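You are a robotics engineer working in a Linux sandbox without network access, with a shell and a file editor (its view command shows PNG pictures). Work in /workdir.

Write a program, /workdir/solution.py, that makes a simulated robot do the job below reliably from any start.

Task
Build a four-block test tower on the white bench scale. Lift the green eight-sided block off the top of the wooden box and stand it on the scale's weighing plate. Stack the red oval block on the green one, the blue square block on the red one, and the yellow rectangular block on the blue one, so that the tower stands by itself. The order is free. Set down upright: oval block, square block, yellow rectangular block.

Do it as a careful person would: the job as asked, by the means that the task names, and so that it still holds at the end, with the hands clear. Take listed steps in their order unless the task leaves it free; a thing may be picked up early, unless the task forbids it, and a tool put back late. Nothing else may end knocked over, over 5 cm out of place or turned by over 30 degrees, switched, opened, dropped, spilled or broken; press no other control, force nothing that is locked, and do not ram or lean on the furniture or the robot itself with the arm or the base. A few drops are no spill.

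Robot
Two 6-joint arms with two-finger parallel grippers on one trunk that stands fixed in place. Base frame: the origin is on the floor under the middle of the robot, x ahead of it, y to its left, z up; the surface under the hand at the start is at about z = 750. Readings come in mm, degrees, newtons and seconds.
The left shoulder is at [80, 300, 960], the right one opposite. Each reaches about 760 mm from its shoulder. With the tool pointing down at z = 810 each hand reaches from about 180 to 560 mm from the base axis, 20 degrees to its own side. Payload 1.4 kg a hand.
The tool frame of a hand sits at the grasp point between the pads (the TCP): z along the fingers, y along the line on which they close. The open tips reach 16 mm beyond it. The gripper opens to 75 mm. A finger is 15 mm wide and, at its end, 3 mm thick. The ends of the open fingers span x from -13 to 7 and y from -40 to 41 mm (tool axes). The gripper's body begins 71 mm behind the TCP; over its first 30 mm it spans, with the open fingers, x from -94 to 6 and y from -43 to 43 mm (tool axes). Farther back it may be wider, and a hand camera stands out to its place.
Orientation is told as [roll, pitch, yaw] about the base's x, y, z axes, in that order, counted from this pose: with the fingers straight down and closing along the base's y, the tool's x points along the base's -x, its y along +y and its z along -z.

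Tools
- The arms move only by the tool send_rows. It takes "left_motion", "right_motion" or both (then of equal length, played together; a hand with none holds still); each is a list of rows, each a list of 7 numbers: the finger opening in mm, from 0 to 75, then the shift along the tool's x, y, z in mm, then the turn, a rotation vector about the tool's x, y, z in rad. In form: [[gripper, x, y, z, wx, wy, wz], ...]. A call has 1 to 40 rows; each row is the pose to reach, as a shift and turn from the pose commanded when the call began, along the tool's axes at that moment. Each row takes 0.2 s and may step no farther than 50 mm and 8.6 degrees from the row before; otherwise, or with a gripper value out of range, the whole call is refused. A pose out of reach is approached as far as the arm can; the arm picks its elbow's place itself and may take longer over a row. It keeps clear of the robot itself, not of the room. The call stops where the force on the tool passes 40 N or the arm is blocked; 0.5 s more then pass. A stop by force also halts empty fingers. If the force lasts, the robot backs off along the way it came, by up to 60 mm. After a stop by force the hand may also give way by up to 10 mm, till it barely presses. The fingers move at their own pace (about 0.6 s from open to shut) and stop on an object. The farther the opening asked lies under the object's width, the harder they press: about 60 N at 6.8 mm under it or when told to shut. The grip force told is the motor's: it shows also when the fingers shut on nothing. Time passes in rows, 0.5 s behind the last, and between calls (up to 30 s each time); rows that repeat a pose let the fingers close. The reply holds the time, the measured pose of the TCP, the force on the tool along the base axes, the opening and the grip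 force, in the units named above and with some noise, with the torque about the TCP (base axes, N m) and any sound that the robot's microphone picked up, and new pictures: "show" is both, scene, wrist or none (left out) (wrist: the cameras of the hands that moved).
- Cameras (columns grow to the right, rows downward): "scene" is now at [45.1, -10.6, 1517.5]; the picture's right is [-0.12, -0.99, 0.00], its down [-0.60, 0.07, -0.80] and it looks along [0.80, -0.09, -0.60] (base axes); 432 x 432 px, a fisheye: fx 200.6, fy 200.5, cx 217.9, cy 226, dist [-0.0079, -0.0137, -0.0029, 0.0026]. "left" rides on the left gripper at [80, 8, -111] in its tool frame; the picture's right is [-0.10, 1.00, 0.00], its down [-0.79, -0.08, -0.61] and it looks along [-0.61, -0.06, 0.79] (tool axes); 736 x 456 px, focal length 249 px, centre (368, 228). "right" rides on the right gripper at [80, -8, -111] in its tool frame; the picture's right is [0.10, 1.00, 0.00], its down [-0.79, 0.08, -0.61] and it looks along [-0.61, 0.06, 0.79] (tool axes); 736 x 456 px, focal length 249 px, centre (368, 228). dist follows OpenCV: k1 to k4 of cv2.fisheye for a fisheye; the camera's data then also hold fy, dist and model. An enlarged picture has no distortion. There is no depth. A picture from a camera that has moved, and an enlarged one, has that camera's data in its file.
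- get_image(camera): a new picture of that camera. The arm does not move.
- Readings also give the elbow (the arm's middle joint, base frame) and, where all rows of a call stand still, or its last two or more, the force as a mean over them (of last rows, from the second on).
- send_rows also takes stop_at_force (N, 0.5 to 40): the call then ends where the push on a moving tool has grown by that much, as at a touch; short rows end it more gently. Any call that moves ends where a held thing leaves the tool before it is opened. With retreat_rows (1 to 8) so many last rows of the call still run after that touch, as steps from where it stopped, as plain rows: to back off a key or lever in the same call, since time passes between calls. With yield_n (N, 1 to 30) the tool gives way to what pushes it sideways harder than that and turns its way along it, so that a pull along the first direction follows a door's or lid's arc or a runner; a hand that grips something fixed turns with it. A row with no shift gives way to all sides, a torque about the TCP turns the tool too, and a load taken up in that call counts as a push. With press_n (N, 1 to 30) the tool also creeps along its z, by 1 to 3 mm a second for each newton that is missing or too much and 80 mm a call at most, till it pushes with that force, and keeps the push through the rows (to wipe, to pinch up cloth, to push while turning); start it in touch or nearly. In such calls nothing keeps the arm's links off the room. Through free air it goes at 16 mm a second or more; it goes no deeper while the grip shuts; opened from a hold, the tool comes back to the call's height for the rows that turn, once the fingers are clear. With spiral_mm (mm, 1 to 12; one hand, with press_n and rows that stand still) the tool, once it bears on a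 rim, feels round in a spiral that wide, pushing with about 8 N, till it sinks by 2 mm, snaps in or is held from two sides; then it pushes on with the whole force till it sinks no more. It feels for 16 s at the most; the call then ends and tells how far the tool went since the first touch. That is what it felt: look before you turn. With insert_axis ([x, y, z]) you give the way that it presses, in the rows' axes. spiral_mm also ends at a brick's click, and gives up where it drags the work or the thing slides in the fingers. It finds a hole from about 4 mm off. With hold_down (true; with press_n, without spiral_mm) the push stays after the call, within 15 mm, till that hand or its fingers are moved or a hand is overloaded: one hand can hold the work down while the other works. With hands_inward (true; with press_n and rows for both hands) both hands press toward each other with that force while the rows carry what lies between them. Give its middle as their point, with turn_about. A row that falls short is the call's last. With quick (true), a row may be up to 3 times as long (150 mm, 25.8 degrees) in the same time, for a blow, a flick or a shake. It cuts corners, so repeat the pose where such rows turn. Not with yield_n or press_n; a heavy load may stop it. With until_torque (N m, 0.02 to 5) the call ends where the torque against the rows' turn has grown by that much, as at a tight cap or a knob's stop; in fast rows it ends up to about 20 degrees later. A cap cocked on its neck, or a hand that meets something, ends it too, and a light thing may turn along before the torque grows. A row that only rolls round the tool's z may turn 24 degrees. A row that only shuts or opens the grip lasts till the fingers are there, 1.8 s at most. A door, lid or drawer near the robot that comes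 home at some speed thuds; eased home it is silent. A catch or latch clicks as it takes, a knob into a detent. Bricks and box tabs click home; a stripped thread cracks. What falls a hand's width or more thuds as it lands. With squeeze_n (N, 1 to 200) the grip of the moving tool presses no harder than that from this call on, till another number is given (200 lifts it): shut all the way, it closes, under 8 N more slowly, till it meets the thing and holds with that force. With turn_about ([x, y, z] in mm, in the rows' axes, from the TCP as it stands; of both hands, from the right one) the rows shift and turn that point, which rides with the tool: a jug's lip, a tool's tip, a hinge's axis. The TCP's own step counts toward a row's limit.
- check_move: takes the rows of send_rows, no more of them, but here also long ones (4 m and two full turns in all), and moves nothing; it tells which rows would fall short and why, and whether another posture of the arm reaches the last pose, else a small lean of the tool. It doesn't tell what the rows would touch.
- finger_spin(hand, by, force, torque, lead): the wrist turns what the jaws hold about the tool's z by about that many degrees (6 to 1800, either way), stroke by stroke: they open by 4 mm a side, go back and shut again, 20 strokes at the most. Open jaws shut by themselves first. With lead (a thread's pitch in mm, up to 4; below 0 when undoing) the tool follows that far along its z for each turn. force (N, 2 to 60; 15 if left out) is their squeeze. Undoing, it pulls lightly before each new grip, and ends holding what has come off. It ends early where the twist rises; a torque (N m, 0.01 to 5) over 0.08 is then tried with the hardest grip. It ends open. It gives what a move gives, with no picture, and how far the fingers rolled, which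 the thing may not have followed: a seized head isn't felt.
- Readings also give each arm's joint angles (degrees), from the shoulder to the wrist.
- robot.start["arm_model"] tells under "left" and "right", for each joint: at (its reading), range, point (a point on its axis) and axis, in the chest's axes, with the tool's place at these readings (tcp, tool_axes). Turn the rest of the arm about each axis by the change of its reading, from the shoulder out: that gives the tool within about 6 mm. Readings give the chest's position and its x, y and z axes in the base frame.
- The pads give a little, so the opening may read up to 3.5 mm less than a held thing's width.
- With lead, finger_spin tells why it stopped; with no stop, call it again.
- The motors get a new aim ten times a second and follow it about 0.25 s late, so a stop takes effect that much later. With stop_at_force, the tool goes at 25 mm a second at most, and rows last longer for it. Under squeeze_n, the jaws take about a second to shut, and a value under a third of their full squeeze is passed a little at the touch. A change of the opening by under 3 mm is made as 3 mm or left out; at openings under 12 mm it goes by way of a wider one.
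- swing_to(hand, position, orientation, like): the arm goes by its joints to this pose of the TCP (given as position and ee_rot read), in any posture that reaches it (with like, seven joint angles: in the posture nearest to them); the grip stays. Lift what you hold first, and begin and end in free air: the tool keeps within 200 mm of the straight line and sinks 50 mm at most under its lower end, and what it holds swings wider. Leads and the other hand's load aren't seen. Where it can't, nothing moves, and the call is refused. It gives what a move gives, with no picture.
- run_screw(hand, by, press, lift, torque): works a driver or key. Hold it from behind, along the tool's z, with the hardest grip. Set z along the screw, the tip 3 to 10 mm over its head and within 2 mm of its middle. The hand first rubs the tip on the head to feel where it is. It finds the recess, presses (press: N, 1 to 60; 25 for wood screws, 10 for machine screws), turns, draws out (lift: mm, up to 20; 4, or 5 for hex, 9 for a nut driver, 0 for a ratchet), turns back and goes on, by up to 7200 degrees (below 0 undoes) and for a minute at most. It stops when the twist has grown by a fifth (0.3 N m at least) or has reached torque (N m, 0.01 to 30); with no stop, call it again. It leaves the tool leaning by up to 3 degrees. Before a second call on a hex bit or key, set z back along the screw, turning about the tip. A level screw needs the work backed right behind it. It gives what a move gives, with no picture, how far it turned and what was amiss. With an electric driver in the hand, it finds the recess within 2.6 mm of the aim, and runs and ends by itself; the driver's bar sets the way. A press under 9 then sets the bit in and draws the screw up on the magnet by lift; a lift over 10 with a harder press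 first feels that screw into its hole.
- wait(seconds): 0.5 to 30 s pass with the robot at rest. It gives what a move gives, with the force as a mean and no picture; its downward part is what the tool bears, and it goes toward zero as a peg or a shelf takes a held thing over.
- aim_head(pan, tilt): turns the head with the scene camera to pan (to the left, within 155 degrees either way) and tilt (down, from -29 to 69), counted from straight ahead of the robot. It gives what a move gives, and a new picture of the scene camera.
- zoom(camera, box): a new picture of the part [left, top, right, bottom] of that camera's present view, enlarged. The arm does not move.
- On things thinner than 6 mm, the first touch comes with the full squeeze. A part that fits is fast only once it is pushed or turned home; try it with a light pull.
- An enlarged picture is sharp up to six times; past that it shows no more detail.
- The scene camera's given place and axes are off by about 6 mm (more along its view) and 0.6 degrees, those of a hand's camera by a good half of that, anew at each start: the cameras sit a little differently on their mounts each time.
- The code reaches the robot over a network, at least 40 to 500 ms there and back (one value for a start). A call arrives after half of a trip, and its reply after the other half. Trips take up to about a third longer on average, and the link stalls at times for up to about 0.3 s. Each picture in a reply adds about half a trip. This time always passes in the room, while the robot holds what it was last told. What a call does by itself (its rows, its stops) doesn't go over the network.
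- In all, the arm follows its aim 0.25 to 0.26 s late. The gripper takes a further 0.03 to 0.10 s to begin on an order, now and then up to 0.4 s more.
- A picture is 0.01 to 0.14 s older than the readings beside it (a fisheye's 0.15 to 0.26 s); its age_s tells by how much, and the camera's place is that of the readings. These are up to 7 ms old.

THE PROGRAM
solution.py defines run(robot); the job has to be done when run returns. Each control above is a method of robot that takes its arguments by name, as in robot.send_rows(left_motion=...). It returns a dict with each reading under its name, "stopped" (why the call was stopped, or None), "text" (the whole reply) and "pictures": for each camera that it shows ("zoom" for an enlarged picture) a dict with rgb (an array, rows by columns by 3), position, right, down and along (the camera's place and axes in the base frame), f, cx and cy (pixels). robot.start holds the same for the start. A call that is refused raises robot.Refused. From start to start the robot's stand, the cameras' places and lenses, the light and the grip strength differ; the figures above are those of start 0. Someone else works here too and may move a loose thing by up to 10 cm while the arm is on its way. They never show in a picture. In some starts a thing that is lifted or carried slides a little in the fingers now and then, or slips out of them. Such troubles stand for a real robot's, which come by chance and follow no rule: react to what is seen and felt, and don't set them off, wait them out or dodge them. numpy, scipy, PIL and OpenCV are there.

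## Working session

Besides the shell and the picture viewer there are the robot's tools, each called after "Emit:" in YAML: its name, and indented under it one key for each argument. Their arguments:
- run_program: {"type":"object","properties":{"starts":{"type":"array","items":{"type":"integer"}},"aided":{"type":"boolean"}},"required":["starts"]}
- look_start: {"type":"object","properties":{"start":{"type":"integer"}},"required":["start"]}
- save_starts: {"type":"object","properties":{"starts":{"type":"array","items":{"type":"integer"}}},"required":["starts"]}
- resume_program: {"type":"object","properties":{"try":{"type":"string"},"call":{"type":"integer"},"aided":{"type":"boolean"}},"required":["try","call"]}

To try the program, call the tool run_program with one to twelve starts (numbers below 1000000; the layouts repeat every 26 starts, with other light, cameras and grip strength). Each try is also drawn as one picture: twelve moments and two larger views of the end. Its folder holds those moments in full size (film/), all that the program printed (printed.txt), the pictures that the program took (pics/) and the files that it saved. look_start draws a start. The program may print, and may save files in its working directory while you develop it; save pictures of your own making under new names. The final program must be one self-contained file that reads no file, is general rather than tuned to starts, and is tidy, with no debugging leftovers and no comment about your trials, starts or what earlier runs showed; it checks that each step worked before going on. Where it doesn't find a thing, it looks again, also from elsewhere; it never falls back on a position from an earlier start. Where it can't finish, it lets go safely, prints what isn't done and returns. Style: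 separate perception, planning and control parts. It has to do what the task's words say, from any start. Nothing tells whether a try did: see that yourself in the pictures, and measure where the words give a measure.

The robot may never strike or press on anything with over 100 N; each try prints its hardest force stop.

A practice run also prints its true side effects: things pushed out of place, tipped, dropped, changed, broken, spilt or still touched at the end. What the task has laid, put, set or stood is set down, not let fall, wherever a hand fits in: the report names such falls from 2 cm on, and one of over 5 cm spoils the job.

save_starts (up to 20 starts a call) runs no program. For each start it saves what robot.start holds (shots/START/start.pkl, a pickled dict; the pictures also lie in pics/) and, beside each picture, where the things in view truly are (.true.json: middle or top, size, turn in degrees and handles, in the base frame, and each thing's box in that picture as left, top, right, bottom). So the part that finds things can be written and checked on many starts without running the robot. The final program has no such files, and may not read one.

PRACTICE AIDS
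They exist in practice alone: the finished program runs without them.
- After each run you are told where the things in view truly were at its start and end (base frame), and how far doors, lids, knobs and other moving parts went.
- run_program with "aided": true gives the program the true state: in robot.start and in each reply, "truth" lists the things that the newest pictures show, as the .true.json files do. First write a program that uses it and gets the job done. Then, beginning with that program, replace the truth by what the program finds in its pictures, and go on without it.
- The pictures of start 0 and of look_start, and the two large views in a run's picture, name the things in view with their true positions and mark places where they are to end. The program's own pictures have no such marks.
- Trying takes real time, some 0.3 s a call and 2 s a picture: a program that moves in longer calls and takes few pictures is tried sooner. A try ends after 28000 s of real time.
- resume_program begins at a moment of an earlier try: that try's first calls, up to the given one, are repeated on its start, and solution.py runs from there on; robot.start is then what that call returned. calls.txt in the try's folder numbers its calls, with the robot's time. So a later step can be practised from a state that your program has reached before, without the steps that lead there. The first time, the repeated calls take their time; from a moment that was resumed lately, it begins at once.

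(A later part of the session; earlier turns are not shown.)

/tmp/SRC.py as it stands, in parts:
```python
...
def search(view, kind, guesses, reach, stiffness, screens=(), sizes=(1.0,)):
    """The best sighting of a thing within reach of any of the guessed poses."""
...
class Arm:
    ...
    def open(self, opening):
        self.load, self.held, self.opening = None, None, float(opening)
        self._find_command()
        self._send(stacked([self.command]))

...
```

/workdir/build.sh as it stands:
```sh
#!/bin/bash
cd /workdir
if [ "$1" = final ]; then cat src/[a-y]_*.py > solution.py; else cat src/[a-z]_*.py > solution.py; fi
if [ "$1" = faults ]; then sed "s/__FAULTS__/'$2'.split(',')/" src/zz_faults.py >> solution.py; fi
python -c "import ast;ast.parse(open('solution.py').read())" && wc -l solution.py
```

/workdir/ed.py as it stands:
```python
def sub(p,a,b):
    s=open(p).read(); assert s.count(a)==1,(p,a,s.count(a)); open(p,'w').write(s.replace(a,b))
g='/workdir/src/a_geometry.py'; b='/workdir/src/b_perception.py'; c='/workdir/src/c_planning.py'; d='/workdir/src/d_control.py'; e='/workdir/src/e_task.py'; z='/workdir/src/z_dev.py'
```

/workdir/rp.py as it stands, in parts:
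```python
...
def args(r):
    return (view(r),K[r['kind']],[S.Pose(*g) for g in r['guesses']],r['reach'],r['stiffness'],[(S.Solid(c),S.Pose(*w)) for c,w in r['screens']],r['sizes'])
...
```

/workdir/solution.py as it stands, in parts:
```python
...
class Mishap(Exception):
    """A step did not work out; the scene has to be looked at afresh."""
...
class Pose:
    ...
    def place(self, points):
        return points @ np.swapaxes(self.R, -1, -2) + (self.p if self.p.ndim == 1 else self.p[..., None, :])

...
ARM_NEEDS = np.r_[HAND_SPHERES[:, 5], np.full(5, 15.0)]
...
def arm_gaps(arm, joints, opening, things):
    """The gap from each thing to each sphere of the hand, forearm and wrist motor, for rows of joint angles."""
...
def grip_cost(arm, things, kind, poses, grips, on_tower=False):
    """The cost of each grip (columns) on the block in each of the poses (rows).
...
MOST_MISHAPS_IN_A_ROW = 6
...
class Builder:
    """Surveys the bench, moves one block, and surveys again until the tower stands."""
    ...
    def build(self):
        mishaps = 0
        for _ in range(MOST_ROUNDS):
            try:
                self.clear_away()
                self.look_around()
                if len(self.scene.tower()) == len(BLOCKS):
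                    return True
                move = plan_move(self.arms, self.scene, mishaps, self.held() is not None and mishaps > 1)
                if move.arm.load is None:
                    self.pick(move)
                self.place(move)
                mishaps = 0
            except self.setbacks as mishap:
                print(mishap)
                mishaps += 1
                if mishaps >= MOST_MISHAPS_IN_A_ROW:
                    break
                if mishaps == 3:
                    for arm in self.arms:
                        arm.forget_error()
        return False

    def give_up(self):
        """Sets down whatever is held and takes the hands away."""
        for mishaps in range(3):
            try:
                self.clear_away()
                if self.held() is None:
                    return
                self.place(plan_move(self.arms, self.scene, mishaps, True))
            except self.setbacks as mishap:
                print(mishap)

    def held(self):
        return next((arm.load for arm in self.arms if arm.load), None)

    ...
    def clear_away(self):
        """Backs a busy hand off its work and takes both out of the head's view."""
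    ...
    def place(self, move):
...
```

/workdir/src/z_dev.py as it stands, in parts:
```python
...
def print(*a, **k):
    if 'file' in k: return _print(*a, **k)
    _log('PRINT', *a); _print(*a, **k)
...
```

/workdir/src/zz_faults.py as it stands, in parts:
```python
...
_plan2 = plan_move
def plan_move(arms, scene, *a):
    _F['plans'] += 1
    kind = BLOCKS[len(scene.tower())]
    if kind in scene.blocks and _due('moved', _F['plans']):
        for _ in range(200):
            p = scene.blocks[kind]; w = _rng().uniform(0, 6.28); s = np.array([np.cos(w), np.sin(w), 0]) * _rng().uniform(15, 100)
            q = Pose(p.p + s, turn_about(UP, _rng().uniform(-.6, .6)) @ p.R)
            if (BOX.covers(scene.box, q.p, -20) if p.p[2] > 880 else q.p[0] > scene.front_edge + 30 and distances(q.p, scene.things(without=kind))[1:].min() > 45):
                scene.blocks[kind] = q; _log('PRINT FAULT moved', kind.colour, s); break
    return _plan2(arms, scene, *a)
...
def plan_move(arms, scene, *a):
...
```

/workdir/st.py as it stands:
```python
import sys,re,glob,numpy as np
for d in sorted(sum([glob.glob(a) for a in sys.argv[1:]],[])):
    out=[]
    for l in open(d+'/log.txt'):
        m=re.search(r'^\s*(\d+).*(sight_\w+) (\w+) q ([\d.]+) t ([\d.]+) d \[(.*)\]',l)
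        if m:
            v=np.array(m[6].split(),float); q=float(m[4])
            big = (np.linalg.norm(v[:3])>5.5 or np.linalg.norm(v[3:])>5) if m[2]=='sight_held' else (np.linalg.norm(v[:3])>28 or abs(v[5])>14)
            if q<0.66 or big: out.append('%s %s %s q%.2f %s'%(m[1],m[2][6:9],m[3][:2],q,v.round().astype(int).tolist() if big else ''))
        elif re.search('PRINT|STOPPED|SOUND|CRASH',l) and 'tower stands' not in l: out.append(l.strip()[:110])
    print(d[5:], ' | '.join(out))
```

```bash
cd /workdir; python st.py 'runs/015_*' | cut -c1-700; cat > t25.py <<'E'
import glob,re,sys,numpy as np
np.set_printoptions(suppress=True,precision=1,linewidth=200)
rows={'red':[],'blue':[],'yellow':[]}; below={'red':'green','blue':'red','yellow':'blue'}
for f in sorted(glob.glob('runs/0*/log.txt')):
    if f<'runs/007': continue
    L=open(f).read().split('\n'); plan=None; rel=None
    for l in L:
        m=re.search(r'PLAN (\w+) (\w+) (\w+) .*-> \[.*\] hd (-?\d+) lean (-?\d+)',l)
        if m: plan=m.groups(); rel=None
        m=re.search(r'RELEASE (\w+) \[(.*?)\] tilt ([\d.]+) TRUE \[(.*?)\] y\S+ t(\d+)',l)
        if m and plan and plan[2]=='tower' and m[1]!='green' and m[1]==plan[0]: rel=(m[1],np.array(m[4].split(','),float),int(m[5]))
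        if '   true' in l and rel:
            T={k:np.array(v.split(','),float) for k,v in re.findall(r'(\w+) \[(.*?)\]',l)}
            d=T[rel[0]]-T[below[rel[0]]]; h=np.radians(float(plan[3])); R=np.array([[np.cos(h),np.sin(h)],[-np.sin(h),np.cos(h)]])
            if abs(d[2]-40)<2: rows[rel[0]].append(np.r_[R@d[:2],R@(T[rel[0]]-rel[1])[:2],float(plan[4]),rel[2]%180])
            rel=None
for k,v in rows.items():
    v=np.array(v)
    for lo,hi in ((0,45),(45,90)):
        w=v[(v[:,4]>=lo)&(v[:,4]<hi)]
        if len(w): print(k,lo,len(w),'mean',w.mean(0),'sd',w.std(0),'max',np.abs(w).max(0))
E
python t25.py
```

```text
015_start234 13 res gr q0.94 [-1, 1, 3, 1, -1, 41] | 82 res gr q0.94 [-1, -6, -4, 0, -1, -47] | 105 161.1 PRINT FAULT moved blue [83.6  8.1  0. ] | 108 res bl q0.33 [9, -36, -52, 1, 0, -4] | 108 173.6 PRINT the blue square block is not where it was expected | 126 206.7 PRINT FAULT drop blue [429.   8. 796.] | 127 212.0 PRINT the blue square block has slipped from the fingers | 193 328.1 PRINT FAULT takedown 3 | 220 373.2 PRINT FAULT takedown 2 | 264 res gr q0.96 [-1, -6, -3, -1, -1, -47]
015_start235 10   7.8 PRINT FAULT moved green [-5.5 55.5  0. ] | 13 res gr q0.34 [16, -23, -11, -1, 1, -18] | 13  18.0 PRINT the green eight-sided block is not where it was expected | 23 res gr q0.96 [9, 2, -2, 0, 0, 41] | 154 221.0 PRINT FAULT drop blue [ 406. -320.  797.] | 155 225.6 PRINT the blue square block has slipped from the fingers | 192 281.8 PRINT FAULT takedown 3 | 218 319.6 PRINT FAULT takedown 2
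015_start236 13 res gr q0.92 [-1, 3, -6, -1, 2, 43] | 134 180.8 PRINT FAULT moved blue [17.  -7.7  0. ] | 166 232.9 PRINT FAULT takedown 3 | 175 247.3 PRINT FAULT drop blue [ 539. -261.  900.] | 176 250.7 PRINT the blue square block has slipped from the fingers
015_start237 13 res gr q0.92 [12, 21, 19, 3, -4, -4] | 25  36.2 PRINT FAULT drop green [536. -11. 948.] | 26  41.3 SOUND ['heard: thud'] | 26  41.3 PRINT the green eight-sided block has slipped from the fingers | 95 146.1 PRINT FAULT moved red [34.1  2.2  0. ] | 98 res re q0.53 [-35, 19, -1, 0, 3, -9] | 98 156.2 PRINT the red oval block is not where it was expected | 206 335.1 PRINT FAULT takedown 3 | 235 382.1 PRINT FAULT takedown 2
red 0 38 mean [ 2.   0.1  0.2  0.2 27.3  0.7] sd [1.5 1.  0.7 0.4 4.5 0.7] max [ 5.1  2.2  2.2  1.9 44.   2. ]
red 45 3 mean [-1.6 -1.   0.6  0.2 49.   1.7] sd [1.7 1.4 0.9 0.3 0.  0.9] max [ 3.8  2.4  1.9  0.7 49.   3. ]
blue 0 6 mean [ 1.  -0.5 -0.2 -0.  30.7  1.2] sd [1.3 1.4 0.4 0.  7.  0.4] max [ 2.4  2.7  1.   0.1 44.   2. ]
blue 45 36 mean [-1.7 -0.1  0.1  0.1 64.5  2.8] sd [2.3 1.  2.  0.6 5.  2.9] max [ 7.9  2.6  8.2  2.7 77.  15. ]
yellow 0 34 mean [ 1.3  0.4  0.6  0.1 32.1  2.1] sd [2.  1.4 1.  0.5 5.8 1.7] max [ 5.   4.1  5.1  1.7 40.   9. ]
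yellow 45 3 mean [ 1.1 -0.7 -1.2  0.2 56.3 60.3] sd [ 0.9  0.5  2.   1.  13.3 83.2] max [  2.2   1.4   3.8   1.5  75.  178. ]
```

```bash
cd /workdir; ./build.sh final; python -m pyflakes solution.py 2>&1 | head; awk 'length>116{print FILENAME": "FNR": "length}' solution.py; python - <<'E'
import ast,re,collections
s=open('/workdir/solution.py').read(); t=ast.parse(s)
names=set()
for n in ast.walk(t):
    if isinstance(n,(ast.FunctionDef,ast.ClassDef)): names.add(n.name)
    if isinstance(n,ast.Name) and isinstance(n.ctx,ast.Store): names.add(n.id)
    if isinstance(n,ast.Attribute) and isinstance(n.ctx,ast.Store): names.add(n.attr)
for n in sorted(names):
    if len(re.findall(r'\b'+n+r'\b',s))<2: print('once:',n)
for f in ast.walk(t):
    if isinstance(f,ast.FunctionDef):
        loads={n.id for n in ast.walk(f) if isinstance(n,ast.Name) and isinstance(n.ctx,ast.Load)}
        st={n.id for n in ast.walk(f) if isinstance(n,ast.Name) and isinstance(n.ctx,ast.Store)}|{a.arg for a in f.args.args}
        u=st-loads-{'_','self'}
        if u: print(f.name,'unused',u)
E
grep -n "#" solution.py | grep -v -E "# [=-]{10}"; grep -n -i -E "start|trial|debug|truth" solution.py | cut -c1-140
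```

```text
1521 solution.py
python3.13: No module named pyflakes
solution.py: 962: 117
solution.py: 1066: 117
once: __getitem__
once: __matmul__
once: run
15:# Geometry
317:# The hand and the arm
400:# Perception
541:# Fitting a thing's edges to a picture
692:# Surveying the bench
837:# Close looks from a hand
882:# Planning
1137:# Control
1286:# Task
153:        for start, end, face_a, face_b in edges:
154:            count = max(1, round(np.linalg.norm(end - start) / spacing))
155:            samples += [(start + (end - start) * (k + 0.5) / count, unit(end - start), face_a, face_b)
343:    def __init__(self, start, side):
344:        model = start["arm_model"][side]
345:        chest = Pose(np.array(start["chest position"], float), np.array(start["chest axes"], float).T)
686:    starts = [(match.pose, guess) for found, guess in matches[:3] for match in found]
687:    starts += [(guess, guess) for guess in guesses[:1]]
688:    return best_of(fit(view, kind, start, guess, stiffness, screens) for start, guess in starts)
1114:    def leg_cost(start, end):
1115:        joints = np.linspace(start, end, 16)
1123:        length = np.linalg.norm(np.diff(hands.p, axis=0), axis=1).sum() + 100 * np.abs(end - start).max()
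1156:        self.robot, self.side, self.chain = robot, side, Chain(robot.start, side)
1161:        self._take_readings(robot.start)
1162:        self.mount = calibrated_mount(robot.start["pictures"][side], self.reading)
1182:        return Eye(self.robot, self.side, self.robot.start["pictures"][self.side],
1227:        start = self.chain.inverse(self.reading)
1228:        track = self.chain.forward(np.linspace(start, goal, 9))[0]
1233:            self._move((start + goal) / 2, pace)
1235:        way = np.tanh((goal - start) / (0.15 * DEG))
1238:        commands = start + lead + (goal - start) * time ** 2 * (3 - 2 * time)
1244:        self._learn_play(start, commands[-1])
1246:    def _learn_play(self, start, command):
1250:            telling = (way * (now - start) > 0.2 * DEG) | (trail > play)
1367:            sight = target - self.robot.start["pictures"]["scene"]["position"]
```

```bash
cd /workdir; python - <<'E'
from ed import *
sub(e,'''        for mishaps in range(3):
            try:
                self.clear_away()
                if self.held() is None:
                    return
                self.place(plan_move(self.arms, self.scene, mishaps, True))
''','''        for mishaps in range(MOST_MISHAPS_IN_A_ROW):
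            try:
                self.clear_away()
                if self.held():
                    self.place(plan_move(self.arms, self.scene, mishaps, set_aside=True))
                return self.clear_away()
''')
sub(e,'''                move = plan_move(self.arms, self.scene, mishaps, self.held() is not None and mishaps > 1)
''','''                move = plan_move(self.arms, self.scene, mishaps, set_aside=bool(self.held()) and mishaps > 1)
''')
for p in (z,'src/zz_faults.py'):
    s=open(p).read().replace('def plan_move(arms, scene, *a):','def plan_move(arms, scene, *a, **kw):').replace('(arms, scene, *a)\n','(arms, scene, *a, **kw)\n'); open(p,'w').write(s)
E
cat >> src/zz_faults.py <<'E'
if 'giveup' in _FAULTS:
    MOST_ROUNDS = 3
    def _fail(self, arm, hand, look): raise Mishap('FAULT cannot seat')
    Builder.seat_on_block = _fail
E
sed -n '962p;1066p' solution.py; ./build.sh faults giveup
```

```text
        room = np.minimum(*(arm_gaps(arm, rows, opening, things) for rows in (joints, before[possible]))) / ARM_NEEDS
            best = np.minimum(best, (grip_cost(arm, things, kind, poses, grips[usable]) + place[usable]).min(axis=1))
1685 solution.py
```

Emit:
run_program:
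  starts: [238]
  aided: true

```text
start 238: the program ran to its end; ended at 172 s after 106 calls; force stops 0; side effects: none; picture: runs/016_start238/film.png
truly, at the start (base frame, mm): octagon block middle [594.0, 47.0, 913.0], turned -90.0 degrees; bench scale pan top [588.0, -150.0, 768.0], turned -90.0 degrees; oval block middle [550.0, 250.0, 770.0], turned -90.0 degrees; square block middle [430.0, 10.0, 764.0], turned -90.0 degrees; rectangle block middle [450.0, 200.0, 770.0], turned -90.0 degrees; bench scale tare button middle [484.0, -205.0, 769.0], slid to -0.0 (shut 0.0, open 2.0); sliding lid middle [602.0, 151.0, 829.0], slid to -0.0 (shut 0.0, open 120.0); bench scale middle [570.0, -150.0, 759.0], turned -90.0 degrees; clover block middle [580.0, 88.0, 814.0], turned -4.0 degrees; shape sorter box middle [618.0, 92.0, 821.0], turned -74.0 degrees; diamond block middle [587.0, 39.0, 819.0], turned -40.0 degrees; round peg middle [535.0, -590.0, 784.0], turned -90.0 degrees; mobile phone middle [727.0, -395.0, 754.0], turned -94.0 degrees; square peg middle [535.0, -640.0, 784.0], turned -90.0 degrees; sorting tray middle [500.0, -650.0, 762.0], turned -90.0 degrees; hexagonal peg middle [535.0, -690.0, 784.0], turned -90.0 degrees
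truly, at the end (base frame, mm): octagon block middle [590.0, -149.0, 788.0], turned -74.0 degrees; bench scale pan top [588.0, -150.0, 768.0], turned -90.0 degrees; oval block middle [535.0, -327.0, 770.0], turned -90.0 degrees; square block middle [430.0, 10.0, 764.0], turned -90.0 degrees; rectangle block middle [450.0, 200.0, 770.0], turned -90.0 degrees; bench scale tare button middle [484.0, -205.0, 769.0], slid to -0.0 (shut 0.0, open 2.0); sorting tray middle [500.0, -650.0, 762.0], turned -90.0 degrees; hexagonal peg middle [535.0, -690.0, 784.0], turned -90.0 degrees; sliding lid middle [602.0, 151.0, 829.0], slid to -0.0 (shut 0.0, open 120.0); bench scale middle [570.0, -150.0, 759.0], turned -90.0 degrees
truly, parts that move: bench scale tare button slides from 0 (shut) to 2 (open) mm: -0 at the start, -0 to -0 on the way, -0 at the end; sliding lid slides from 0 (shut) to 120 (open) mm: -0 at the start, -0 to -0 on the way, -0 at the end
FAULT cannot seat
Not done: red oval block, blue square block, yellow rectangular block not stacked.
```

```bash
cd /workdir; python - <<'E'
from ed import *
sub(c,'''        room = np.minimum(*(arm_gaps(arm, rows, opening, things) for rows in (joints, before[possible]))) / ARM_NEEDS
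''','''        gaps = [arm_gaps(arm, rows, opening, things) for rows in (joints, before[possible])]
        room = np.minimum(*gaps) / ARM_NEEDS
''')
sub(c,'''            best = np.minimum(best, (grip_cost(arm, things, kind, poses, grips[usable]) + place[usable]).min(axis=1))
''','''            pick = grip_cost(arm, things, kind, poses, grips[usable])
            best = np.minimum(best, (pick + place[usable]).min(axis=1))
''')
E
./build.sh final; cp solution.py good2.py; md5sum solution.py; tail -12 solution.py; grep -c -E "_log|FAULT|open\('" solution.py
```

```text
1523 solution.py
59bded5415030980db93154dae2528cc  solution.py
                break
        arm.relax()


def run(robot):
    builder = Builder(robot)
    if builder.build():
        print("The tower stands: green, red, blue and yellow on the scale.")
    else:
        builder.give_up()
        built = builder.scene.tower() if builder.scene.scale else []
        print("Not done: " + ", ".join(kind.name for kind in BLOCKS if kind not in built) + " not stacked.")
0
```

Emit:
run_program:
  starts: [5200,13001,26002,39003,52004,78005,104008,130009,260013,520020,780016,910025]

```text
start 5200: the program ran to its end; ended at 322 s after 217 calls; force stops 0; side effects: none; picture: runs/017_start5200/film.png
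truly, at the start (base frame, mm): octagon block middle [594.0, 47.0, 913.0], turned -90.0 degrees; bench scale pan top [588.0, -150.0, 768.0], turned -90.0 degrees; oval block middle [550.0, 250.0, 770.0], turned -90.0 degrees; square block middle [430.0, 10.0, 764.0], turned -90.0 degrees; rectangle block middle [450.0, 200.0, 770.0], turned -90.0 degrees; sliding lid middle [602.0, 151.0, 829.0], slid to -0.0 (shut 0.0, open 120.0); bench scale middle [570.0, -150.0, 759.0], turned -90.0 degrees; clover block middle [580.0, 88.0, 814.0], turned -4.0 degrees; hexagon block middle [575.0, 92.0, 776.0], turned -70.0 degrees; shape sorter box middle [618.0, 92.0, 821.0], turned -74.0 degrees; diamond block middle [587.0, 39.0, 819.0], turned -40.0 degrees; round peg middle [535.0, -590.0, 784.0], turned -90.0 degrees; mobile phone middle [727.0, -395.0, 754.0], turned -94.0 degrees; square peg middle [535.0, -640.0, 784.0], turned -90.0 degrees; sorting tray middle [500.0, -650.0, 762.0], turned -90.0 degrees; hexagonal peg middle [535.0, -690.0, 784.0], turned -90.0 degrees
truly, at the end (base frame, mm): octagon block middle [590.0, -151.0, 788.0], turned -72.0 degrees; bench scale pan top [588.0, -150.0, 768.0], turned -90.0 degrees; oval block middle [593.0, -151.0, 828.0], turned -75.0 degrees; square block middle [594.0, -149.0, 868.0], turned 106.0 degrees; rectangle block middle [597.0, -148.0, 908.0], turned -74.0 degrees; bench scale tare button middle [484.0, -205.0, 769.0], slid to -0.0 (shut 0.0, open 2.0); square peg middle [535.0, -640.0, 784.0], turned -90.0 degrees; sorting tray middle [500.0, -650.0, 762.0], turned -90.0 degrees; hexagonal peg middle [535.0, -690.0, 784.0], turned -90.0 degrees; sliding lid middle [602.0, 151.0, 829.0], slid to -0.0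 (shut 0.0, open 120.0); bench scale middle [570.0, -150.0, 759.0], turned -90.0 degrees; mobile phone middle [727.0, -395.0, 754.0], turned -94.0 degrees; hexagon block middle [575.0, 92.0, 776.0], turned -70.0 degrees
truly, parts that move: sliding lid slides from 0 (shut) to 120 (open) mm: -0 at the start, -0 to -0 on the way, -0 at the end; bench scale tare button slides from 0 (shut) to 2 (open) mm: -0 at the start, -0 to -0 on the way, -0 at the end
The tower stands: green, red, blue and yellow on the scale.

start 13001: the program ran to its end; ended at 289 s after 207 calls; force stops 0; side effects: none; picture: runs/017_start13001/film.png
truly, at the start (base frame, mm): octagon block middle [544.0, 47.0, 913.0], turned -90.0 degrees; bench scale pan top [538.0, -150.0, 768.0], turned -90.0 degrees; oval block middle [500.0, 250.0, 770.0], turned -90.0 degrees; square block middle [380.0, 10.0, 764.0], turned -90.0 degrees; rectangle block middle [400.0, 200.0, 770.0], turned -90.0 degrees; bench scale tare button middle [434.0, -205.0, 769.0], slid to -0.0 (shut 0.0, open 2.0); sliding lid middle [552.0, 151.0, 829.0], slid to -0.0 (shut 0.0, open 120.0); bench scale middle [520.0, -150.0, 759.0], turned -90.0 degrees; clover block middle [530.0, 88.0, 814.0], turned -4.0 degrees; hexagon block middle [525.0, 92.0, 776.0], turned -70.0 degrees; shape sorter box middle [568.0, 92.0, 821.0], turned -74.0 degrees; diamond block middle [537.0, 39.0, 819.0], turned -40.0 degrees; round peg middle [485.0, -590.0, 784.0], turned -90.0 degrees; mobile phone middle [677.0, -395.0, 754.0], turned -94.0 degrees; square peg middle [485.0, -640.0, 784.0], turned -90.0 degrees; sorting tray middle [450.0, -650.0, 762.0], turned -90.0 degrees
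truly, at the end (base frame, mm): octagon block middle [541.0, -149.0, 788.0], turned -118.0 degrees; bench scale pan top [538.0, -150.0, 768.0], turned -90.0 degrees; oval block middle [541.0, -150.0, 828.0], turned -75.0 degrees; square block middle [541.0, -151.0, 868.0], turned 135.0 degrees; rectangle block middle [543.0, -149.0, 908.0], turned -164.0 degrees; round peg middle [485.0, -590.0, 784.0], turned -90.0 degrees; bench scale tare button middle [434.0, -205.0, 769.0], slid to -0.0 (shut 0.0, open 2.0); square peg middle [485.0, -640.0, 784.0], turned -90.0 degrees; sorting tray middle [450.0, -650.0, 762.0], turned -90.0 degrees; hexagonal peg middle [485.0, -690.0, 784.0], turned -90.0 degrees; sliding lid middle [552.0, 151.0, 829.0], slid to -0.0 (shut 0.0, open 120.0); bench scale middle [520.0, -150.0, 759.0], turned -90.0 degrees; mobile phone middle [677.0, -395.0, 754.0], turned -94.0 degrees; clover block middle [530.0, 88.0, 814.0], turned -4.0 degrees; hexagon block middle [525.0, 92.0, 776.0], turned -70.0 degrees; peg board middle [670.0, -650.0, 765.0], turned -90.0 degrees
truly, parts that move: bench scale tare button slides from 0 (shut) to 2 (open) mm: -0 at the start, -0 to -0 on the way, -0 at the end; sliding lid slides from 0 (shut) to 120 (open) mm: -0 at the start, -0 to -0 on the way, -0 at the end
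The tower stands: green, red, blue and yellow on the scale.

start 26002: the program ran to its end; ended at 276 s after 195 calls; force stops 0; side effects: none; picture: runs/017_start26002/film.png
truly, at the start (base frame, mm): octagon block middle [544.0, -53.0, 913.0], turned -90.0 degrees; bench scale pan top [538.0, -250.0, 768.0], turned -90.0 degrees; oval block middle [500.0, 150.0, 770.0], turned -90.0 degrees; square block middle [380.0, -90.0, 764.0], turned -90.0 degrees; rectangle block middle [400.0, 100.0, 770.0], turned -90.0 degrees; bench scale tare button middle [434.0, -305.0, 769.0], slid to -0.0 (shut 0.0, open 2.0); bench scale middle [520.0, -250.0, 759.0], turned -90.0 degrees; diamond block middle [537.0, -61.0, 819.0], turned -40.0 degrees; network plug middle [672.0, 347.0, 776.0], turned -100.0 degrees; sliding lid middle [552.0, 51.0, 829.0], slid to -0.0 (shut 0.0, open 120.0); round power plug middle [668.0, 371.0, 771.0], turned -100.0 degrees; clover block middle [530.0, -12.0, 814.0], turned -4.0 degrees; star block middle [581.0, -47.0, 779.0], turned -59.0 degrees; shape sorter box middle [568.0, -8.0, 821.0], turned -74.0 degrees; hexagon block middle [525.0, -8.0, 776.0], turned -70.0 degrees; triangle block middle [618.0, -31.0, 779.0], turned -40.0 degrees
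truly, at the end (base frame, mm): octagon block middle [539.0, -251.0, 788.0], turned -133.0 degrees; bench scale pan top [538.0, -250.0, 768.0], turned -90.0 degrees; oval block middle [541.0, -252.0, 828.0], turned -90.0 degrees; square block middle [538.0, -252.0, 868.0], turned 122.0 degrees; rectangle block middle [540.0, -252.0, 908.0], turned -89.0 degrees; bench scale tare button middle [434.0, -305.0, 769.0], slid to -0.0 (shut 0.0, open 2.0); bench scale middle [520.0, -250.0, 759.0], turned -90.0 degrees; round peg middle [485.0, -690.0, 784.0], turned -90.0 degrees; round power plug middle [668.0, 371.0, 771.0], turned -100.0 degrees; square peg middle [485.0, -740.0, 784.0], turned -90.0 degrees; network plug middle [672.0, 347.0, 776.0], turned -100.0 degrees; sorting tray middle [450.0, -750.0, 762.0], turned -90.0 degrees; mobile phone middle [677.0, -495.0, 754.0], turned -94.0 degrees; diamond block middle [537.0, -61.0, 819.0], turned -40.0 degrees; hexagonal peg middle [485.0, -790.0, 784.0], turned -90.0 degrees
truly, parts that move: bench scale tare button slides from 0 (shut) to 2 (open) mm: -0 at the start, -0 to -0 on the way, -0 at the end; sliding lid slides from 0 (shut) to 120 (open) mm: -0 at the start, -0 to -0 on the way, -0 at the end
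The tower stands: green, red, blue and yellow on the scale.

start 39003: the program ran to its end; ended at 324 s after 199 calls; force stops 0; side effects: none; picture: runs/017_start39003/film.png
truly, at the start (base frame, mm): octagon block middle [544.0, -3.0, 913.0], turned -90.0 degrees; bench scale pan top [538.0, -200.0, 768.0], turned -90.0 degrees; oval block middle [500.0, 200.0, 770.0], turned -90.0 degrees; square block middle [380.0, -40.0, 764.0], turned -90.0 degrees; rectangle block middle [400.0, 150.0, 770.0], turned -90.0 degrees; bench scale tare button middle [434.0, -255.0, 769.0], slid to -0.0 (shut 0.0, open 2.0); bench scale middle [520.0, -200.0, 759.0], turned -90.0 degrees; sliding lid middle [552.0, 101.0, 829.0], slid to -0.0 (shut 0.0, open 120.0); clover block middle [530.0, 38.0, 814.0], turned -4.0 degrees; hexagon block middle [525.0, 42.0, 776.0], turned -70.0 degrees; diamond block middle [537.0, -11.0, 819.0], turned -40.0 degrees; shape sorter box middle [568.0, 42.0, 821.0], turned -74.0 degrees; mobile phone middle [677.0, -445.0, 754.0], turned -94.0 degrees; round peg middle [485.0, -640.0, 784.0], turned -90.0 degrees; triangle block middle [618.0, 19.0, 779.0], turned -40.0 degrees; sorting tray middle [450.0, -700.0, 762.0], turned -90.0 degrees
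truly, at the end (base frame, mm): octagon block middle [539.0, -200.0, 788.0], turned -117.0 degrees; bench scale pan top [538.0, -200.0, 768.0], turned -90.0 degrees; oval block middle [542.0, -198.0, 828.0], turned -73.0 degrees; square block middle [540.0, -199.0, 868.0], turned 137.0 degrees; rectangle block middle [544.0, -199.0, 908.0], turned -73.0 degrees; bench scale tare button middle [434.0, -255.0, 769.0], slid to -0.0 (shut 0.0, open 2.0); round peg middle [485.0, -640.0, 784.0], turned -90.0 degrees; bench scale middle [520.0, -200.0, 759.0], turned -90.0 degrees; square peg middle [485.0, -690.0, 784.0], turned -90.0 degrees; sorting tray middle [450.0, -700.0, 762.0], turned -90.0 degrees; mobile phone middle [677.0, -445.0, 754.0], turned -94.0 degrees; hexagonal peg middle [485.0, -740.0, 784.0], turned -90.0 degrees; sliding lid middle [552.0, 101.0, 829.0], slid to -0.0 (shut 0.0, open 120.0)
truly, parts that move: bench scale tare button slides from 0 (shut) to 2 (open) mm: -0 at the start, -0 to -0 on the way, -0 at the end; sliding lid slides from 0 (shut) to 120 (open) mm: -0 at the start, -0 to -0 on the way, -0 at the end
The tower stands: green, red, blue and yellow on the scale.

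start 52004: the program ran to its end; ended at 352 s after 234 calls; force stops 0; side effects: none; picture: runs/017_start52004/film.png
truly, at the start (base frame, mm): octagon block middle [594.0, 47.0, 913.0], turned -90.0 degrees; bench scale pan top [588.0, -150.0, 768.0], turned -90.0 degrees; oval block middle [550.0, 250.0, 770.0], turned -90.0 degrees; square block middle [430.0, 10.0, 764.0], turned -90.0 degrees; rectangle block middle [450.0, 200.0, 770.0], turned -90.0 degrees; bench scale tare button middle [484.0, -205.0, 769.0], slid to -0.0 (shut 0.0, open 2.0); bench scale middle [570.0, -150.0, 759.0], turned -90.0 degrees; sliding lid middle [602.0, 151.0, 829.0], slid to -0.0 (shut 0.0, open 120.0); clover block middle [580.0, 88.0, 814.0], turned -4.0 degrees; shape sorter box middle [618.0, 92.0, 821.0], turned -74.0 degrees; diamond block middle [587.0, 39.0, 819.0], turned -40.0 degrees; round peg middle [535.0, -590.0, 784.0], turned -90.0 degrees; mobile phone middle [727.0, -395.0, 754.0], turned -94.0 degrees; square peg middle [535.0, -640.0, 784.0], turned -90.0 degrees; sorting tray middle [500.0, -650.0, 762.0], turned -90.0 degrees; hexagonal peg middle [535.0, -690.0, 784.0], turned -90.0 degrees
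truly, at the end (base frame, mm): octagon block middle [590.0, -152.0, 788.0], turned -74.0 degrees; bench scale pan top [588.0, -150.0, 768.0], turned -90.0 degrees; oval block middle [592.0, -152.0, 828.0], turned -76.0 degrees; square block middle [589.0, -153.0, 868.0], turned 120.0 degrees; rectangle block middle [591.0, -151.0, 908.0], turned -75.0 degrees; bench scale tare button middle [484.0, -205.0, 769.0], slid to -0.0 (shut 0.0, open 2.0); square peg middle [535.0, -640.0, 784.0], turned -90.0 degrees; sorting tray middle [500.0, -650.0, 762.0], turned -90.0 degrees; hexagonal peg middle [535.0, -690.0, 784.0], turned -90.0 degrees; sliding lid middle [602.0, 151.0, 829.0], slid to -0.0 (shut 0.0, open 120.0); bench scale middle [570.0, -150.0, 759.0], turned -90.0 degrees; mobile phone middle [727.0, -395.0, 754.0], turned -94.0 degrees
truly, parts that move: bench scale tare button slides from 0 (shut) to 2 (open) mm: -0 at the start, -0 to -0 on the way, -0 at the end; sliding lid slides from 0 (shut) to 120 (open) mm: -0 at the start, -0 to -0 on the way, -0 at the end; controller turret turns from 0 (shut) to -50 (open) degrees: 0 at the start, 0 to 0 on the way, 0 at the end
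The tower stands: green, red, blue and yellow on the scale.

start 78005: the program ran to its end; ended at 308 s after 210 calls; force stops 0; side effects: none; picture: runs/017_start78005/film.png
truly, at the start (base frame, mm): octagon block middle [544.0, 47.0, 913.0], turned -90.0 degrees; bench scale pan top [538.0, -150.0, 768.0], turned -90.0 degrees; oval block middle [500.0, 250.0, 770.0], turned -90.0 degrees; square block middle [380.0, 10.0, 764.0], turned -90.0 degrees; rectangle block middle [400.0, 200.0, 770.0], turned -90.0 degrees; bench scale tare button middle [434.0, -205.0, 769.0], slid to -0.0 (shut 0.0, open 2.0); sliding lid middle [552.0, 151.0, 829.0], slid to -0.0 (shut 0.0, open 120.0); bench scale middle [520.0, -150.0, 759.0], turned -90.0 degrees; clover block middle [530.0, 88.0, 814.0], turned -4.0 degrees; hexagon block middle [525.0, 92.0, 776.0], turned -70.0 degrees; shape sorter box middle [568.0, 92.0, 821.0], turned -74.0 degrees; diamond block middle [537.0, 39.0, 819.0], turned -40.0 degrees; round peg middle [485.0, -590.0, 784.0], turned -90.0 degrees; mobile phone middle [677.0, -395.0, 754.0], turned -94.0 degrees; square peg middle [485.0, -640.0, 784.0], turned -90.0 degrees; sorting tray middle [450.0, -650.0, 762.0], turned -90.0 degrees
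truly, at the end (base frame, mm): octagon block middle [542.0, -150.0, 788.0], turned -119.0 degrees; bench scale pan top [538.0, -150.0, 768.0], turned -90.0 degrees; oval block middle [546.0, -148.0, 828.0], turned -77.0 degrees; square block middle [546.0, -147.0, 868.0], turned 74.0 degrees; rectangle block middle [544.0, -148.0, 908.0], turned -166.0 degrees; bench scale tare button middle [434.0, -205.0, 769.0], slid to -0.0 (shut 0.0, open 2.0); round peg middle [485.0, -590.0, 784.0], turned -90.0 degrees; square peg middle [485.0, -640.0, 784.0], turned -90.0 degrees; sorting tray middle [450.0, -650.0, 762.0], turned -90.0 degrees; hexagonal peg middle [485.0, -690.0, 784.0], turned -90.0 degrees; bench scale middle [520.0, -150.0, 759.0], turned -90.0 degrees; sliding lid middle [552.0, 151.0, 829.0], slid to -0.0 (shut 0.0, open 120.0); mobile phone middle [677.0, -395.0, 754.0], turned -94.0 degrees; clover block middle [530.0, 88.0, 814.0], turned -4.0 degrees; hexagon block middle [525.0, 92.0, 776.0], turned -70.0 degrees; shape sorter box middle [568.0, 92.0, 821.0], turned -74.0 degrees
truly, parts that move: bench scale tare button slides from 0 (shut) to 2 (open) mm: -0 at the start, -0 to -0 on the way, -0 at the end; sliding lid slides from 0 (shut) to 120 (open) mm: -0 at the start, -0 to -0 on the way, -0 at the end
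The tower stands: green, red, blue and yellow on the scale.

start 104008: the program ran to its end; ended at 371 s after 239 calls; force stops 0; side effects: none; picture: runs/017_start104008/film.png
truly, at the start (base frame, mm): octagon block middle [594.0, 47.0, 913.0], turned -90.0 degrees; bench scale pan top [588.0, -150.0, 768.0], turned -90.0 degrees; oval block middle [550.0, 250.0, 770.0], turned -90.0 degrees; square block middle [430.0, 10.0, 764.0], turned -90.0 degrees; rectangle block middle [450.0, 200.0, 770.0], turned -90.0 degrees; sliding lid middle [602.0, 151.0, 829.0], slid to -0.0 (shut 0.0, open 120.0); bench scale middle [570.0, -150.0, 759.0], turned -90.0 degrees; clover block middle [580.0, 88.0, 814.0], turned -4.0 degrees; hexagon block middle [575.0, 92.0, 776.0], turned -70.0 degrees; shape sorter box middle [618.0, 92.0, 821.0], turned -74.0 degrees; diamond block middle [587.0, 39.0, 819.0], turned -40.0 degrees; round peg middle [535.0, -590.0, 784.0], turned -90.0 degrees; mobile phone middle [727.0, -395.0, 754.0], turned -94.0 degrees; square peg middle [535.0, -640.0, 784.0], turned -90.0 degrees; sorting tray middle [500.0, -650.0, 762.0], turned -90.0 degrees; hexagonal peg middle [535.0, -690.0, 784.0], turned -90.0 degrees
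truly, at the end (base frame, mm): octagon block middle [588.0, -150.0, 788.0], turned -72.0 degrees; bench scale pan top [588.0, -150.0, 768.0], turned -90.0 degrees; oval block middle [589.0, -149.0, 828.0], turned -74.0 degrees; square block middle [588.0, -148.0, 868.0], turned 122.0 degrees; rectangle block middle [588.0, -147.0, 908.0], turned -72.0 degrees; bench scale tare button middle [484.0, -205.0, 769.0], slid to -0.0 (shut 0.0, open 2.0); sorting tray middle [500.0, -650.0, 762.0], turned -90.0 degrees; square peg middle [535.0, -640.0, 784.0], turned -90.0 degrees; hexagonal peg middle [535.0, -690.0, 784.0], turned -90.0 degrees; sliding lid middle [602.0, 151.0, 829.0], slid to -0.0 (shut 0.0, open 120.0); bench scale middle [570.0, -150.0, 759.0], turned -90.0 degrees; clover block middle [580.0, 88.0, 814.0], turned -4.0 degrees; hexagon block middle [575.0, 92.0, 776.0], turned -70.0 degrees; mobile phone middle [727.0, -395.0, 754.0], turned -94.0 degrees
truly, parts that move: sliding lid slides from 0 (shut) to 120 (open) mm: -0 at the start, -0 to -0 on the way, -0 at the end; bench scale tare button slides from 0 (shut) to 2 (open) mm: -0 at the start, -0 to -0 on the way, -0 at the end; controller turret turns from 0 (shut) to -50 (open) degrees: 0 at the start, 0 to 0 on the way, 0 at the end
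The tower stands: green, red, blue and yellow on the scale.

start 130009: the program ran to its end; ended at 293 s after 195 calls; force stops 0; side effects: none; picture: runs/017_start130009/film.png
truly, at the start (base frame, mm): octagon block middle [544.0, 47.0, 913.0], turned -90.0 degrees; bench scale pan top [538.0, -150.0, 768.0], turned -90.0 degrees; oval block middle [500.0, 250.0, 770.0], turned -90.0 degrees; square block middle [380.0, 10.0, 764.0], turned -90.0 degrees; rectangle block middle [400.0, 200.0, 770.0], turned -90.0 degrees; bench scale tare button middle [434.0, -205.0, 769.0], slid to -0.0 (shut 0.0, open 2.0); sliding lid middle [552.0, 151.0, 829.0], slid to -0.0 (shut 0.0, open 120.0); bench scale middle [520.0, -150.0, 759.0], turned -90.0 degrees; clover block middle [530.0, 88.0, 814.0], turned -4.0 degrees; hexagon block middle [525.0, 92.0, 776.0], turned -70.0 degrees; shape sorter box middle [568.0, 92.0, 821.0], turned -74.0 degrees; diamond block middle [537.0, 39.0, 819.0], turned -40.0 degrees; round peg middle [485.0, -590.0, 784.0], turned -90.0 degrees; mobile phone middle [677.0, -395.0, 754.0], turned -94.0 degrees; square peg middle [485.0, -640.0, 784.0], turned -90.0 degrees; sorting tray middle [450.0, -650.0, 762.0], turned -90.0 degrees
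truly, at the end (base frame, mm): octagon block middle [542.0, -151.0, 788.0], turned -137.0 degrees; bench scale pan top [538.0, -150.0, 768.0], turned -90.0 degrees; oval block middle [543.0, -152.0, 828.0], turned -79.0 degrees; square block middle [540.0, -153.0, 868.0], turned 134.0 degrees; rectangle block middle [543.0, -152.0, 908.0], turned -167.0 degrees; bench scale tare button middle [434.0, -205.0, 769.0], slid to -0.0 (shut 0.0, open 2.0); square peg middle [485.0, -640.0, 784.0], turned -90.0 degrees; sorting tray middle [450.0, -650.0, 762.0], turned -90.0 degrees; hexagonal peg middle [485.0, -690.0, 784.0], turned -90.0 degrees; sliding lid middle [552.0, 151.0, 829.0], slid to -0.0 (shut 0.0, open 120.0); bench scale middle [520.0, -150.0, 759.0], turned -90.0 degrees; mobile phone middle [677.0, -395.0, 754.0], turned -94.0 degrees; clover block middle [530.0, 88.0, 814.0], turned -4.0 degrees; hexagon block middle [525.0, 92.0, 776.0], turned -70.0 degrees; shape sorter box middle [568.0, 92.0, 821.0], turned -74.0 degrees; diamond block middle [537.0, 39.0, 819.0], turned -40.0 degrees
truly, parts that move: bench scale tare button slides from 0 (shut) to 2 (open) mm: -0 at the start, -0 to -0 on the way, -0 at the end; sliding lid slides from 0 (shut) to 120 (open) mm: -0 at the start, -0 to -0 on the way, -0 at the end
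The tower stands: green, red, blue and yellow on the scale.

start 260013: the program ran to its end; ended at 316 s after 221 calls; force stops 0; side effects: none; picture: runs/017_start260013/film.png
truly, at the start (base frame, mm): octagon block middle [544.0, 47.0, 913.0], turned -90.0 degrees; bench scale pan top [538.0, -150.0, 768.0], turned -90.0 degrees; oval block middle [500.0, 250.0, 770.0], turned -90.0 degrees; square block middle [380.0, 10.0, 764.0], turned -90.0 degrees; rectangle block middle [400.0, 200.0, 770.0], turned -90.0 degrees; bench scale tare button middle [434.0, -205.0, 769.0], slid to -0.0 (shut 0.0, open 2.0); sliding lid middle [552.0, 151.0, 829.0], slid to -0.0 (shut 0.0, open 120.0); bench scale middle [520.0, -150.0, 759.0], turned -90.0 degrees; clover block middle [530.0, 88.0, 814.0], turned -4.0 degrees; hexagon block middle [525.0, 92.0, 776.0], turned -70.0 degrees; shape sorter box middle [568.0, 92.0, 821.0], turned -74.0 degrees; diamond block middle [537.0, 39.0, 819.0], turned -40.0 degrees; round peg middle [485.0, -590.0, 784.0], turned -90.0 degrees; mobile phone middle [677.0, -395.0, 754.0], turned -94.0 degrees; square peg middle [485.0, -640.0, 784.0], turned -90.0 degrees; sorting tray middle [450.0, -650.0, 762.0], turned -90.0 degrees
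truly, at the end (base frame, mm): octagon block middle [540.0, -150.0, 788.0], turned -118.0 degrees; bench scale pan top [538.0, -150.0, 768.0], turned -90.0 degrees; oval block middle [542.0, -149.0, 828.0], turned -75.0 degrees; square block middle [537.0, -153.0, 868.0], turned 136.0 degrees; rectangle block middle [542.0, -152.0, 908.0], turned -164.0 degrees; round peg middle [485.0, -590.0, 784.0], turned -90.0 degrees; bench scale tare button middle [434.0, -205.0, 769.0], slid to -0.0 (shut 0.0, open 2.0); square peg middle [485.0, -640.0, 784.0], turned -90.0 degrees; sorting tray middle [450.0, -650.0, 762.0], turned -90.0 degrees; hexagonal peg middle [485.0, -690.0, 784.0], turned -90.0 degrees; sliding lid middle [552.0, 151.0, 829.0], slid to -0.0 (shut 0.0, open 120.0); bench scale middle [520.0, -150.0, 759.0], turned -90.0 degrees; mobile phone middle [677.0, -395.0, 754.0], turned -94.0 degrees; clover block middle [530.0, 88.0, 814.0], turned -4.0 degrees; hexagon block middle [525.0, 92.0, 776.0], turned -70.0 degrees; shape sorter box middle [568.0, 92.0, 821.0], turned -74.0 degrees
truly, parts that move: bench scale tare button slides from 0 (shut) to 2 (open) mm: -0 at the start, -0 to -0 on the way, -0 at the end; sliding lid slides from 0 (shut) to 120 (open) mm: -0 at the start, -0 to -0 on the way, -0 at the end
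The tower stands: green, red, blue and yellow on the scale.

start 520020: the program ran to its end; ended at 316 s after 210 calls; force stops 0; side effects: none; picture: runs/017_start520020/film.png
truly, at the start (base frame, mm): octagon block middle [544.0, -53.0, 913.0], turned -90.0 degrees; bench scale pan top [538.0, -250.0, 768.0], turned -90.0 degrees; oval block middle [500.0, 150.0, 770.0], turned -90.0 degrees; square block middle [380.0, -90.0, 764.0], turned -90.0 degrees; rectangle block middle [400.0, 100.0, 770.0], turned -90.0 degrees; bench scale tare button middle [434.0, -305.0, 769.0], slid to -0.0 (shut 0.0, open 2.0); bench scale middle [520.0, -250.0, 759.0], turned -90.0 degrees; diamond block middle [537.0, -61.0, 819.0], turned -40.0 degrees; sliding lid middle [552.0, 51.0, 829.0], slid to -0.0 (shut 0.0, open 120.0); network plug middle [672.0, 347.0, 776.0], turned -100.0 degrees; round power plug middle [668.0, 371.0, 771.0], turned -100.0 degrees; clover block middle [530.0, -12.0, 814.0], turned -4.0 degrees; star block middle [581.0, -47.0, 779.0], turned -59.0 degrees; shape sorter box middle [568.0, -8.0, 821.0], turned -74.0 degrees; hexagon block middle [525.0, -8.0, 776.0], turned -70.0 degrees; trapezoid block middle [598.0, 40.0, 779.0], turned 106.0 degrees
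truly, at the end (base frame, mm): octagon block middle [542.0, -250.0, 788.0], turned -133.0 degrees; bench scale pan top [538.0, -250.0, 768.0], turned -90.0 degrees; oval block middle [542.0, -251.0, 828.0], turned -90.0 degrees; square block middle [543.0, -253.0, 868.0], turned 120.0 degrees; rectangle block middle [544.0, -252.0, 908.0], turned -90.0 degrees; bench scale tare button middle [434.0, -305.0, 769.0], slid to -0.0 (shut 0.0, open 2.0); bench scale middle [520.0, -250.0, 759.0], turned -90.0 degrees; round peg middle [485.0, -690.0, 784.0], turned -90.0 degrees; square peg middle [485.0, -740.0, 784.0], turned -90.0 degrees; sorting tray middle [450.0, -750.0, 762.0], turned -90.0 degrees; round power plug middle [668.0, 371.0, 771.0], turned -100.0 degrees; network plug middle [672.0, 347.0, 776.0], turned -100.0 degrees; mobile phone middle [677.0, -495.0, 754.0], turned -94.0 degrees; hexagonal peg middle [485.0, -790.0, 784.0], turned -90.0 degrees; diamond block middle [537.0, -61.0, 819.0], turned -40.0 degrees; sliding lid middle [552.0, 51.0, 829.0], slid to -0.0 (shut 0.0, open 120.0)
truly, parts that move: bench scale tare button slides from 0 (shut) to 2 (open) mm: -0 at the start, -0 to -0 on the way, -0 at the end; sliding lid slides from 0 (shut) to 120 (open) mm: -0 at the start, -0 to -0 on the way, -0 at the end
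The tower stands: green, red, blue and yellow on the scale.

start 780016: the program ran to its end; ended at 372 s after 219 calls; force stops 0; side effects: none; picture: runs/017_start780016/film.png
truly, at the start (base frame, mm): octagon block middle [594.0, 47.0, 913.0], turned -90.0 degrees; bench scale pan top [588.0, -150.0, 768.0], turned -90.0 degrees; oval block middle [550.0, 250.0, 770.0], turned -90.0 degrees; square block middle [430.0, 10.0, 764.0], turned -90.0 degrees; rectangle block middle [450.0, 200.0, 770.0], turned -90.0 degrees; bench scale tare button middle [484.0, -205.0, 769.0], slid to -0.0 (shut 0.0, open 2.0); bench scale middle [570.0, -150.0, 759.0], turned -90.0 degrees; sliding lid middle [602.0, 151.0, 829.0], slid to -0.0 (shut 0.0, open 120.0); clover block middle [580.0, 88.0, 814.0], turned -4.0 degrees; shape sorter box middle [618.0, 92.0, 821.0], turned -74.0 degrees; diamond block middle [587.0, 39.0, 819.0], turned -40.0 degrees; round peg middle [535.0, -590.0, 784.0], turned -90.0 degrees; mobile phone middle [727.0, -395.0, 754.0], turned -94.0 degrees; square peg middle [535.0, -640.0, 784.0], turned -90.0 degrees; sorting tray middle [500.0, -650.0, 762.0], turned -90.0 degrees; hexagonal peg middle [535.0, -690.0, 784.0], turned -90.0 degrees
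truly, at the end (base frame, mm): octagon block middle [591.0, -153.0, 788.0], turned -76.0 degrees; bench scale pan top [588.0, -150.0, 768.0], turned -90.0 degrees; oval block middle [591.0, -153.0, 828.0], turned -78.0 degrees; square block middle [592.0, -152.0, 868.0], turned 102.0 degrees; rectangle block middle [594.0, -153.0, 908.0], turned -76.0 degrees; bench scale tare button middle [484.0, -205.0, 769.0], slid to -0.0 (shut 0.0, open 2.0); square peg middle [535.0, -640.0, 784.0], turned -90.0 degrees; sorting tray middle [500.0, -650.0, 762.0], turned -90.0 degrees; hexagonal peg middle [535.0, -690.0, 784.0], turned -90.0 degrees; sliding lid middle [602.0, 151.0, 829.0], slid to -0.0 (shut 0.0, open 120.0); bench scale middle [570.0, -150.0, 759.0], turned -90.0 degrees; mobile phone middle [727.0, -395.0, 754.0], turned -94.0 degrees
truly, parts that move: bench scale tare button slides from 0 (shut) to 2 (open) mm: -0 at the start, -0 to -0 on the way, -0 at the end; sliding lid slides from 0 (shut) to 120 (open) mm: -0 at the start, -0 to -0 on the way, -0 at the end
The tower stands: green, red, blue and yellow on the scale.

start 910025: the program ran to its end; ended at 354 s after 216 calls; force stops 0; side effects: none; picture: runs/017_start910025/film.png
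truly, at the start (base frame, mm): octagon block middle [544.0, -3.0, 913.0], turned -90.0 degrees; bench scale pan top [538.0, -200.0, 768.0], turned -90.0 degrees; oval block middle [500.0, 200.0, 770.0], turned -90.0 degrees; square block middle [380.0, -40.0, 764.0], turned -90.0 degrees; rectangle block middle [400.0, 150.0, 770.0], turned -90.0 degrees; bench scale tare button middle [434.0, -255.0, 769.0], slid to -0.0 (shut 0.0, open 2.0); bench scale middle [520.0, -200.0, 759.0], turned -90.0 degrees; sliding lid middle [552.0, 101.0, 829.0], slid to -0.0 (shut 0.0, open 120.0); clover block middle [530.0, 38.0, 814.0], turned -4.0 degrees; hexagon block middle [525.0, 42.0, 776.0], turned -70.0 degrees; diamond block middle [537.0, -11.0, 819.0], turned -40.0 degrees; shape sorter box middle [568.0, 42.0, 821.0], turned -74.0 degrees; mobile phone middle [677.0, -445.0, 754.0], turned -94.0 degrees; round peg middle [485.0, -640.0, 784.0], turned -90.0 degrees; triangle block middle [618.0, 19.0, 779.0], turned -40.0 degrees; sorting tray middle [450.0, -700.0, 762.0], turned -90.0 degrees
truly, at the end (base frame, mm): octagon block middle [542.0, -200.0, 788.0], turned -115.0 degrees; bench scale pan top [538.0, -200.0, 768.0], turned -90.0 degrees; oval block middle [544.0, -200.0, 828.0], turned -72.0 degrees; square block middle [541.0, -203.0, 868.0], turned 137.0 degrees; rectangle block middle [543.0, -200.0, 908.0], turned -72.0 degrees; bench scale tare button middle [434.0, -255.0, 769.0], slid to -0.0 (shut 0.0, open 2.0); round peg middle [485.0, -640.0, 784.0], turned -90.0 degrees; bench scale middle [520.0, -200.0, 759.0], turned -90.0 degrees; square peg middle [485.0, -690.0, 784.0], turned -90.0 degrees; sorting tray middle [450.0, -700.0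, 762.0], turned -90.0 degrees; hexagonal peg middle [485.0, -740.0, 784.0], turned -90.0 degrees; mobile phone middle [677.0, -445.0, 754.0], turned -94.0 degrees; sliding lid middle [552.0, 101.0, 829.0], slid to -0.0 (shut 0.0, open 120.0)
truly, parts that move: bench scale tare button slides from 0 (shut) to 2 (open) mm: -0 at the start, -0 to -0 on the way, -0 at the end; sliding lid slides from 0 (shut) to 120 (open) mm: -0 at the start, -0 to -0 on the way, -0 at the end
The tower stands: green, red, blue and yellow on the scale.
```

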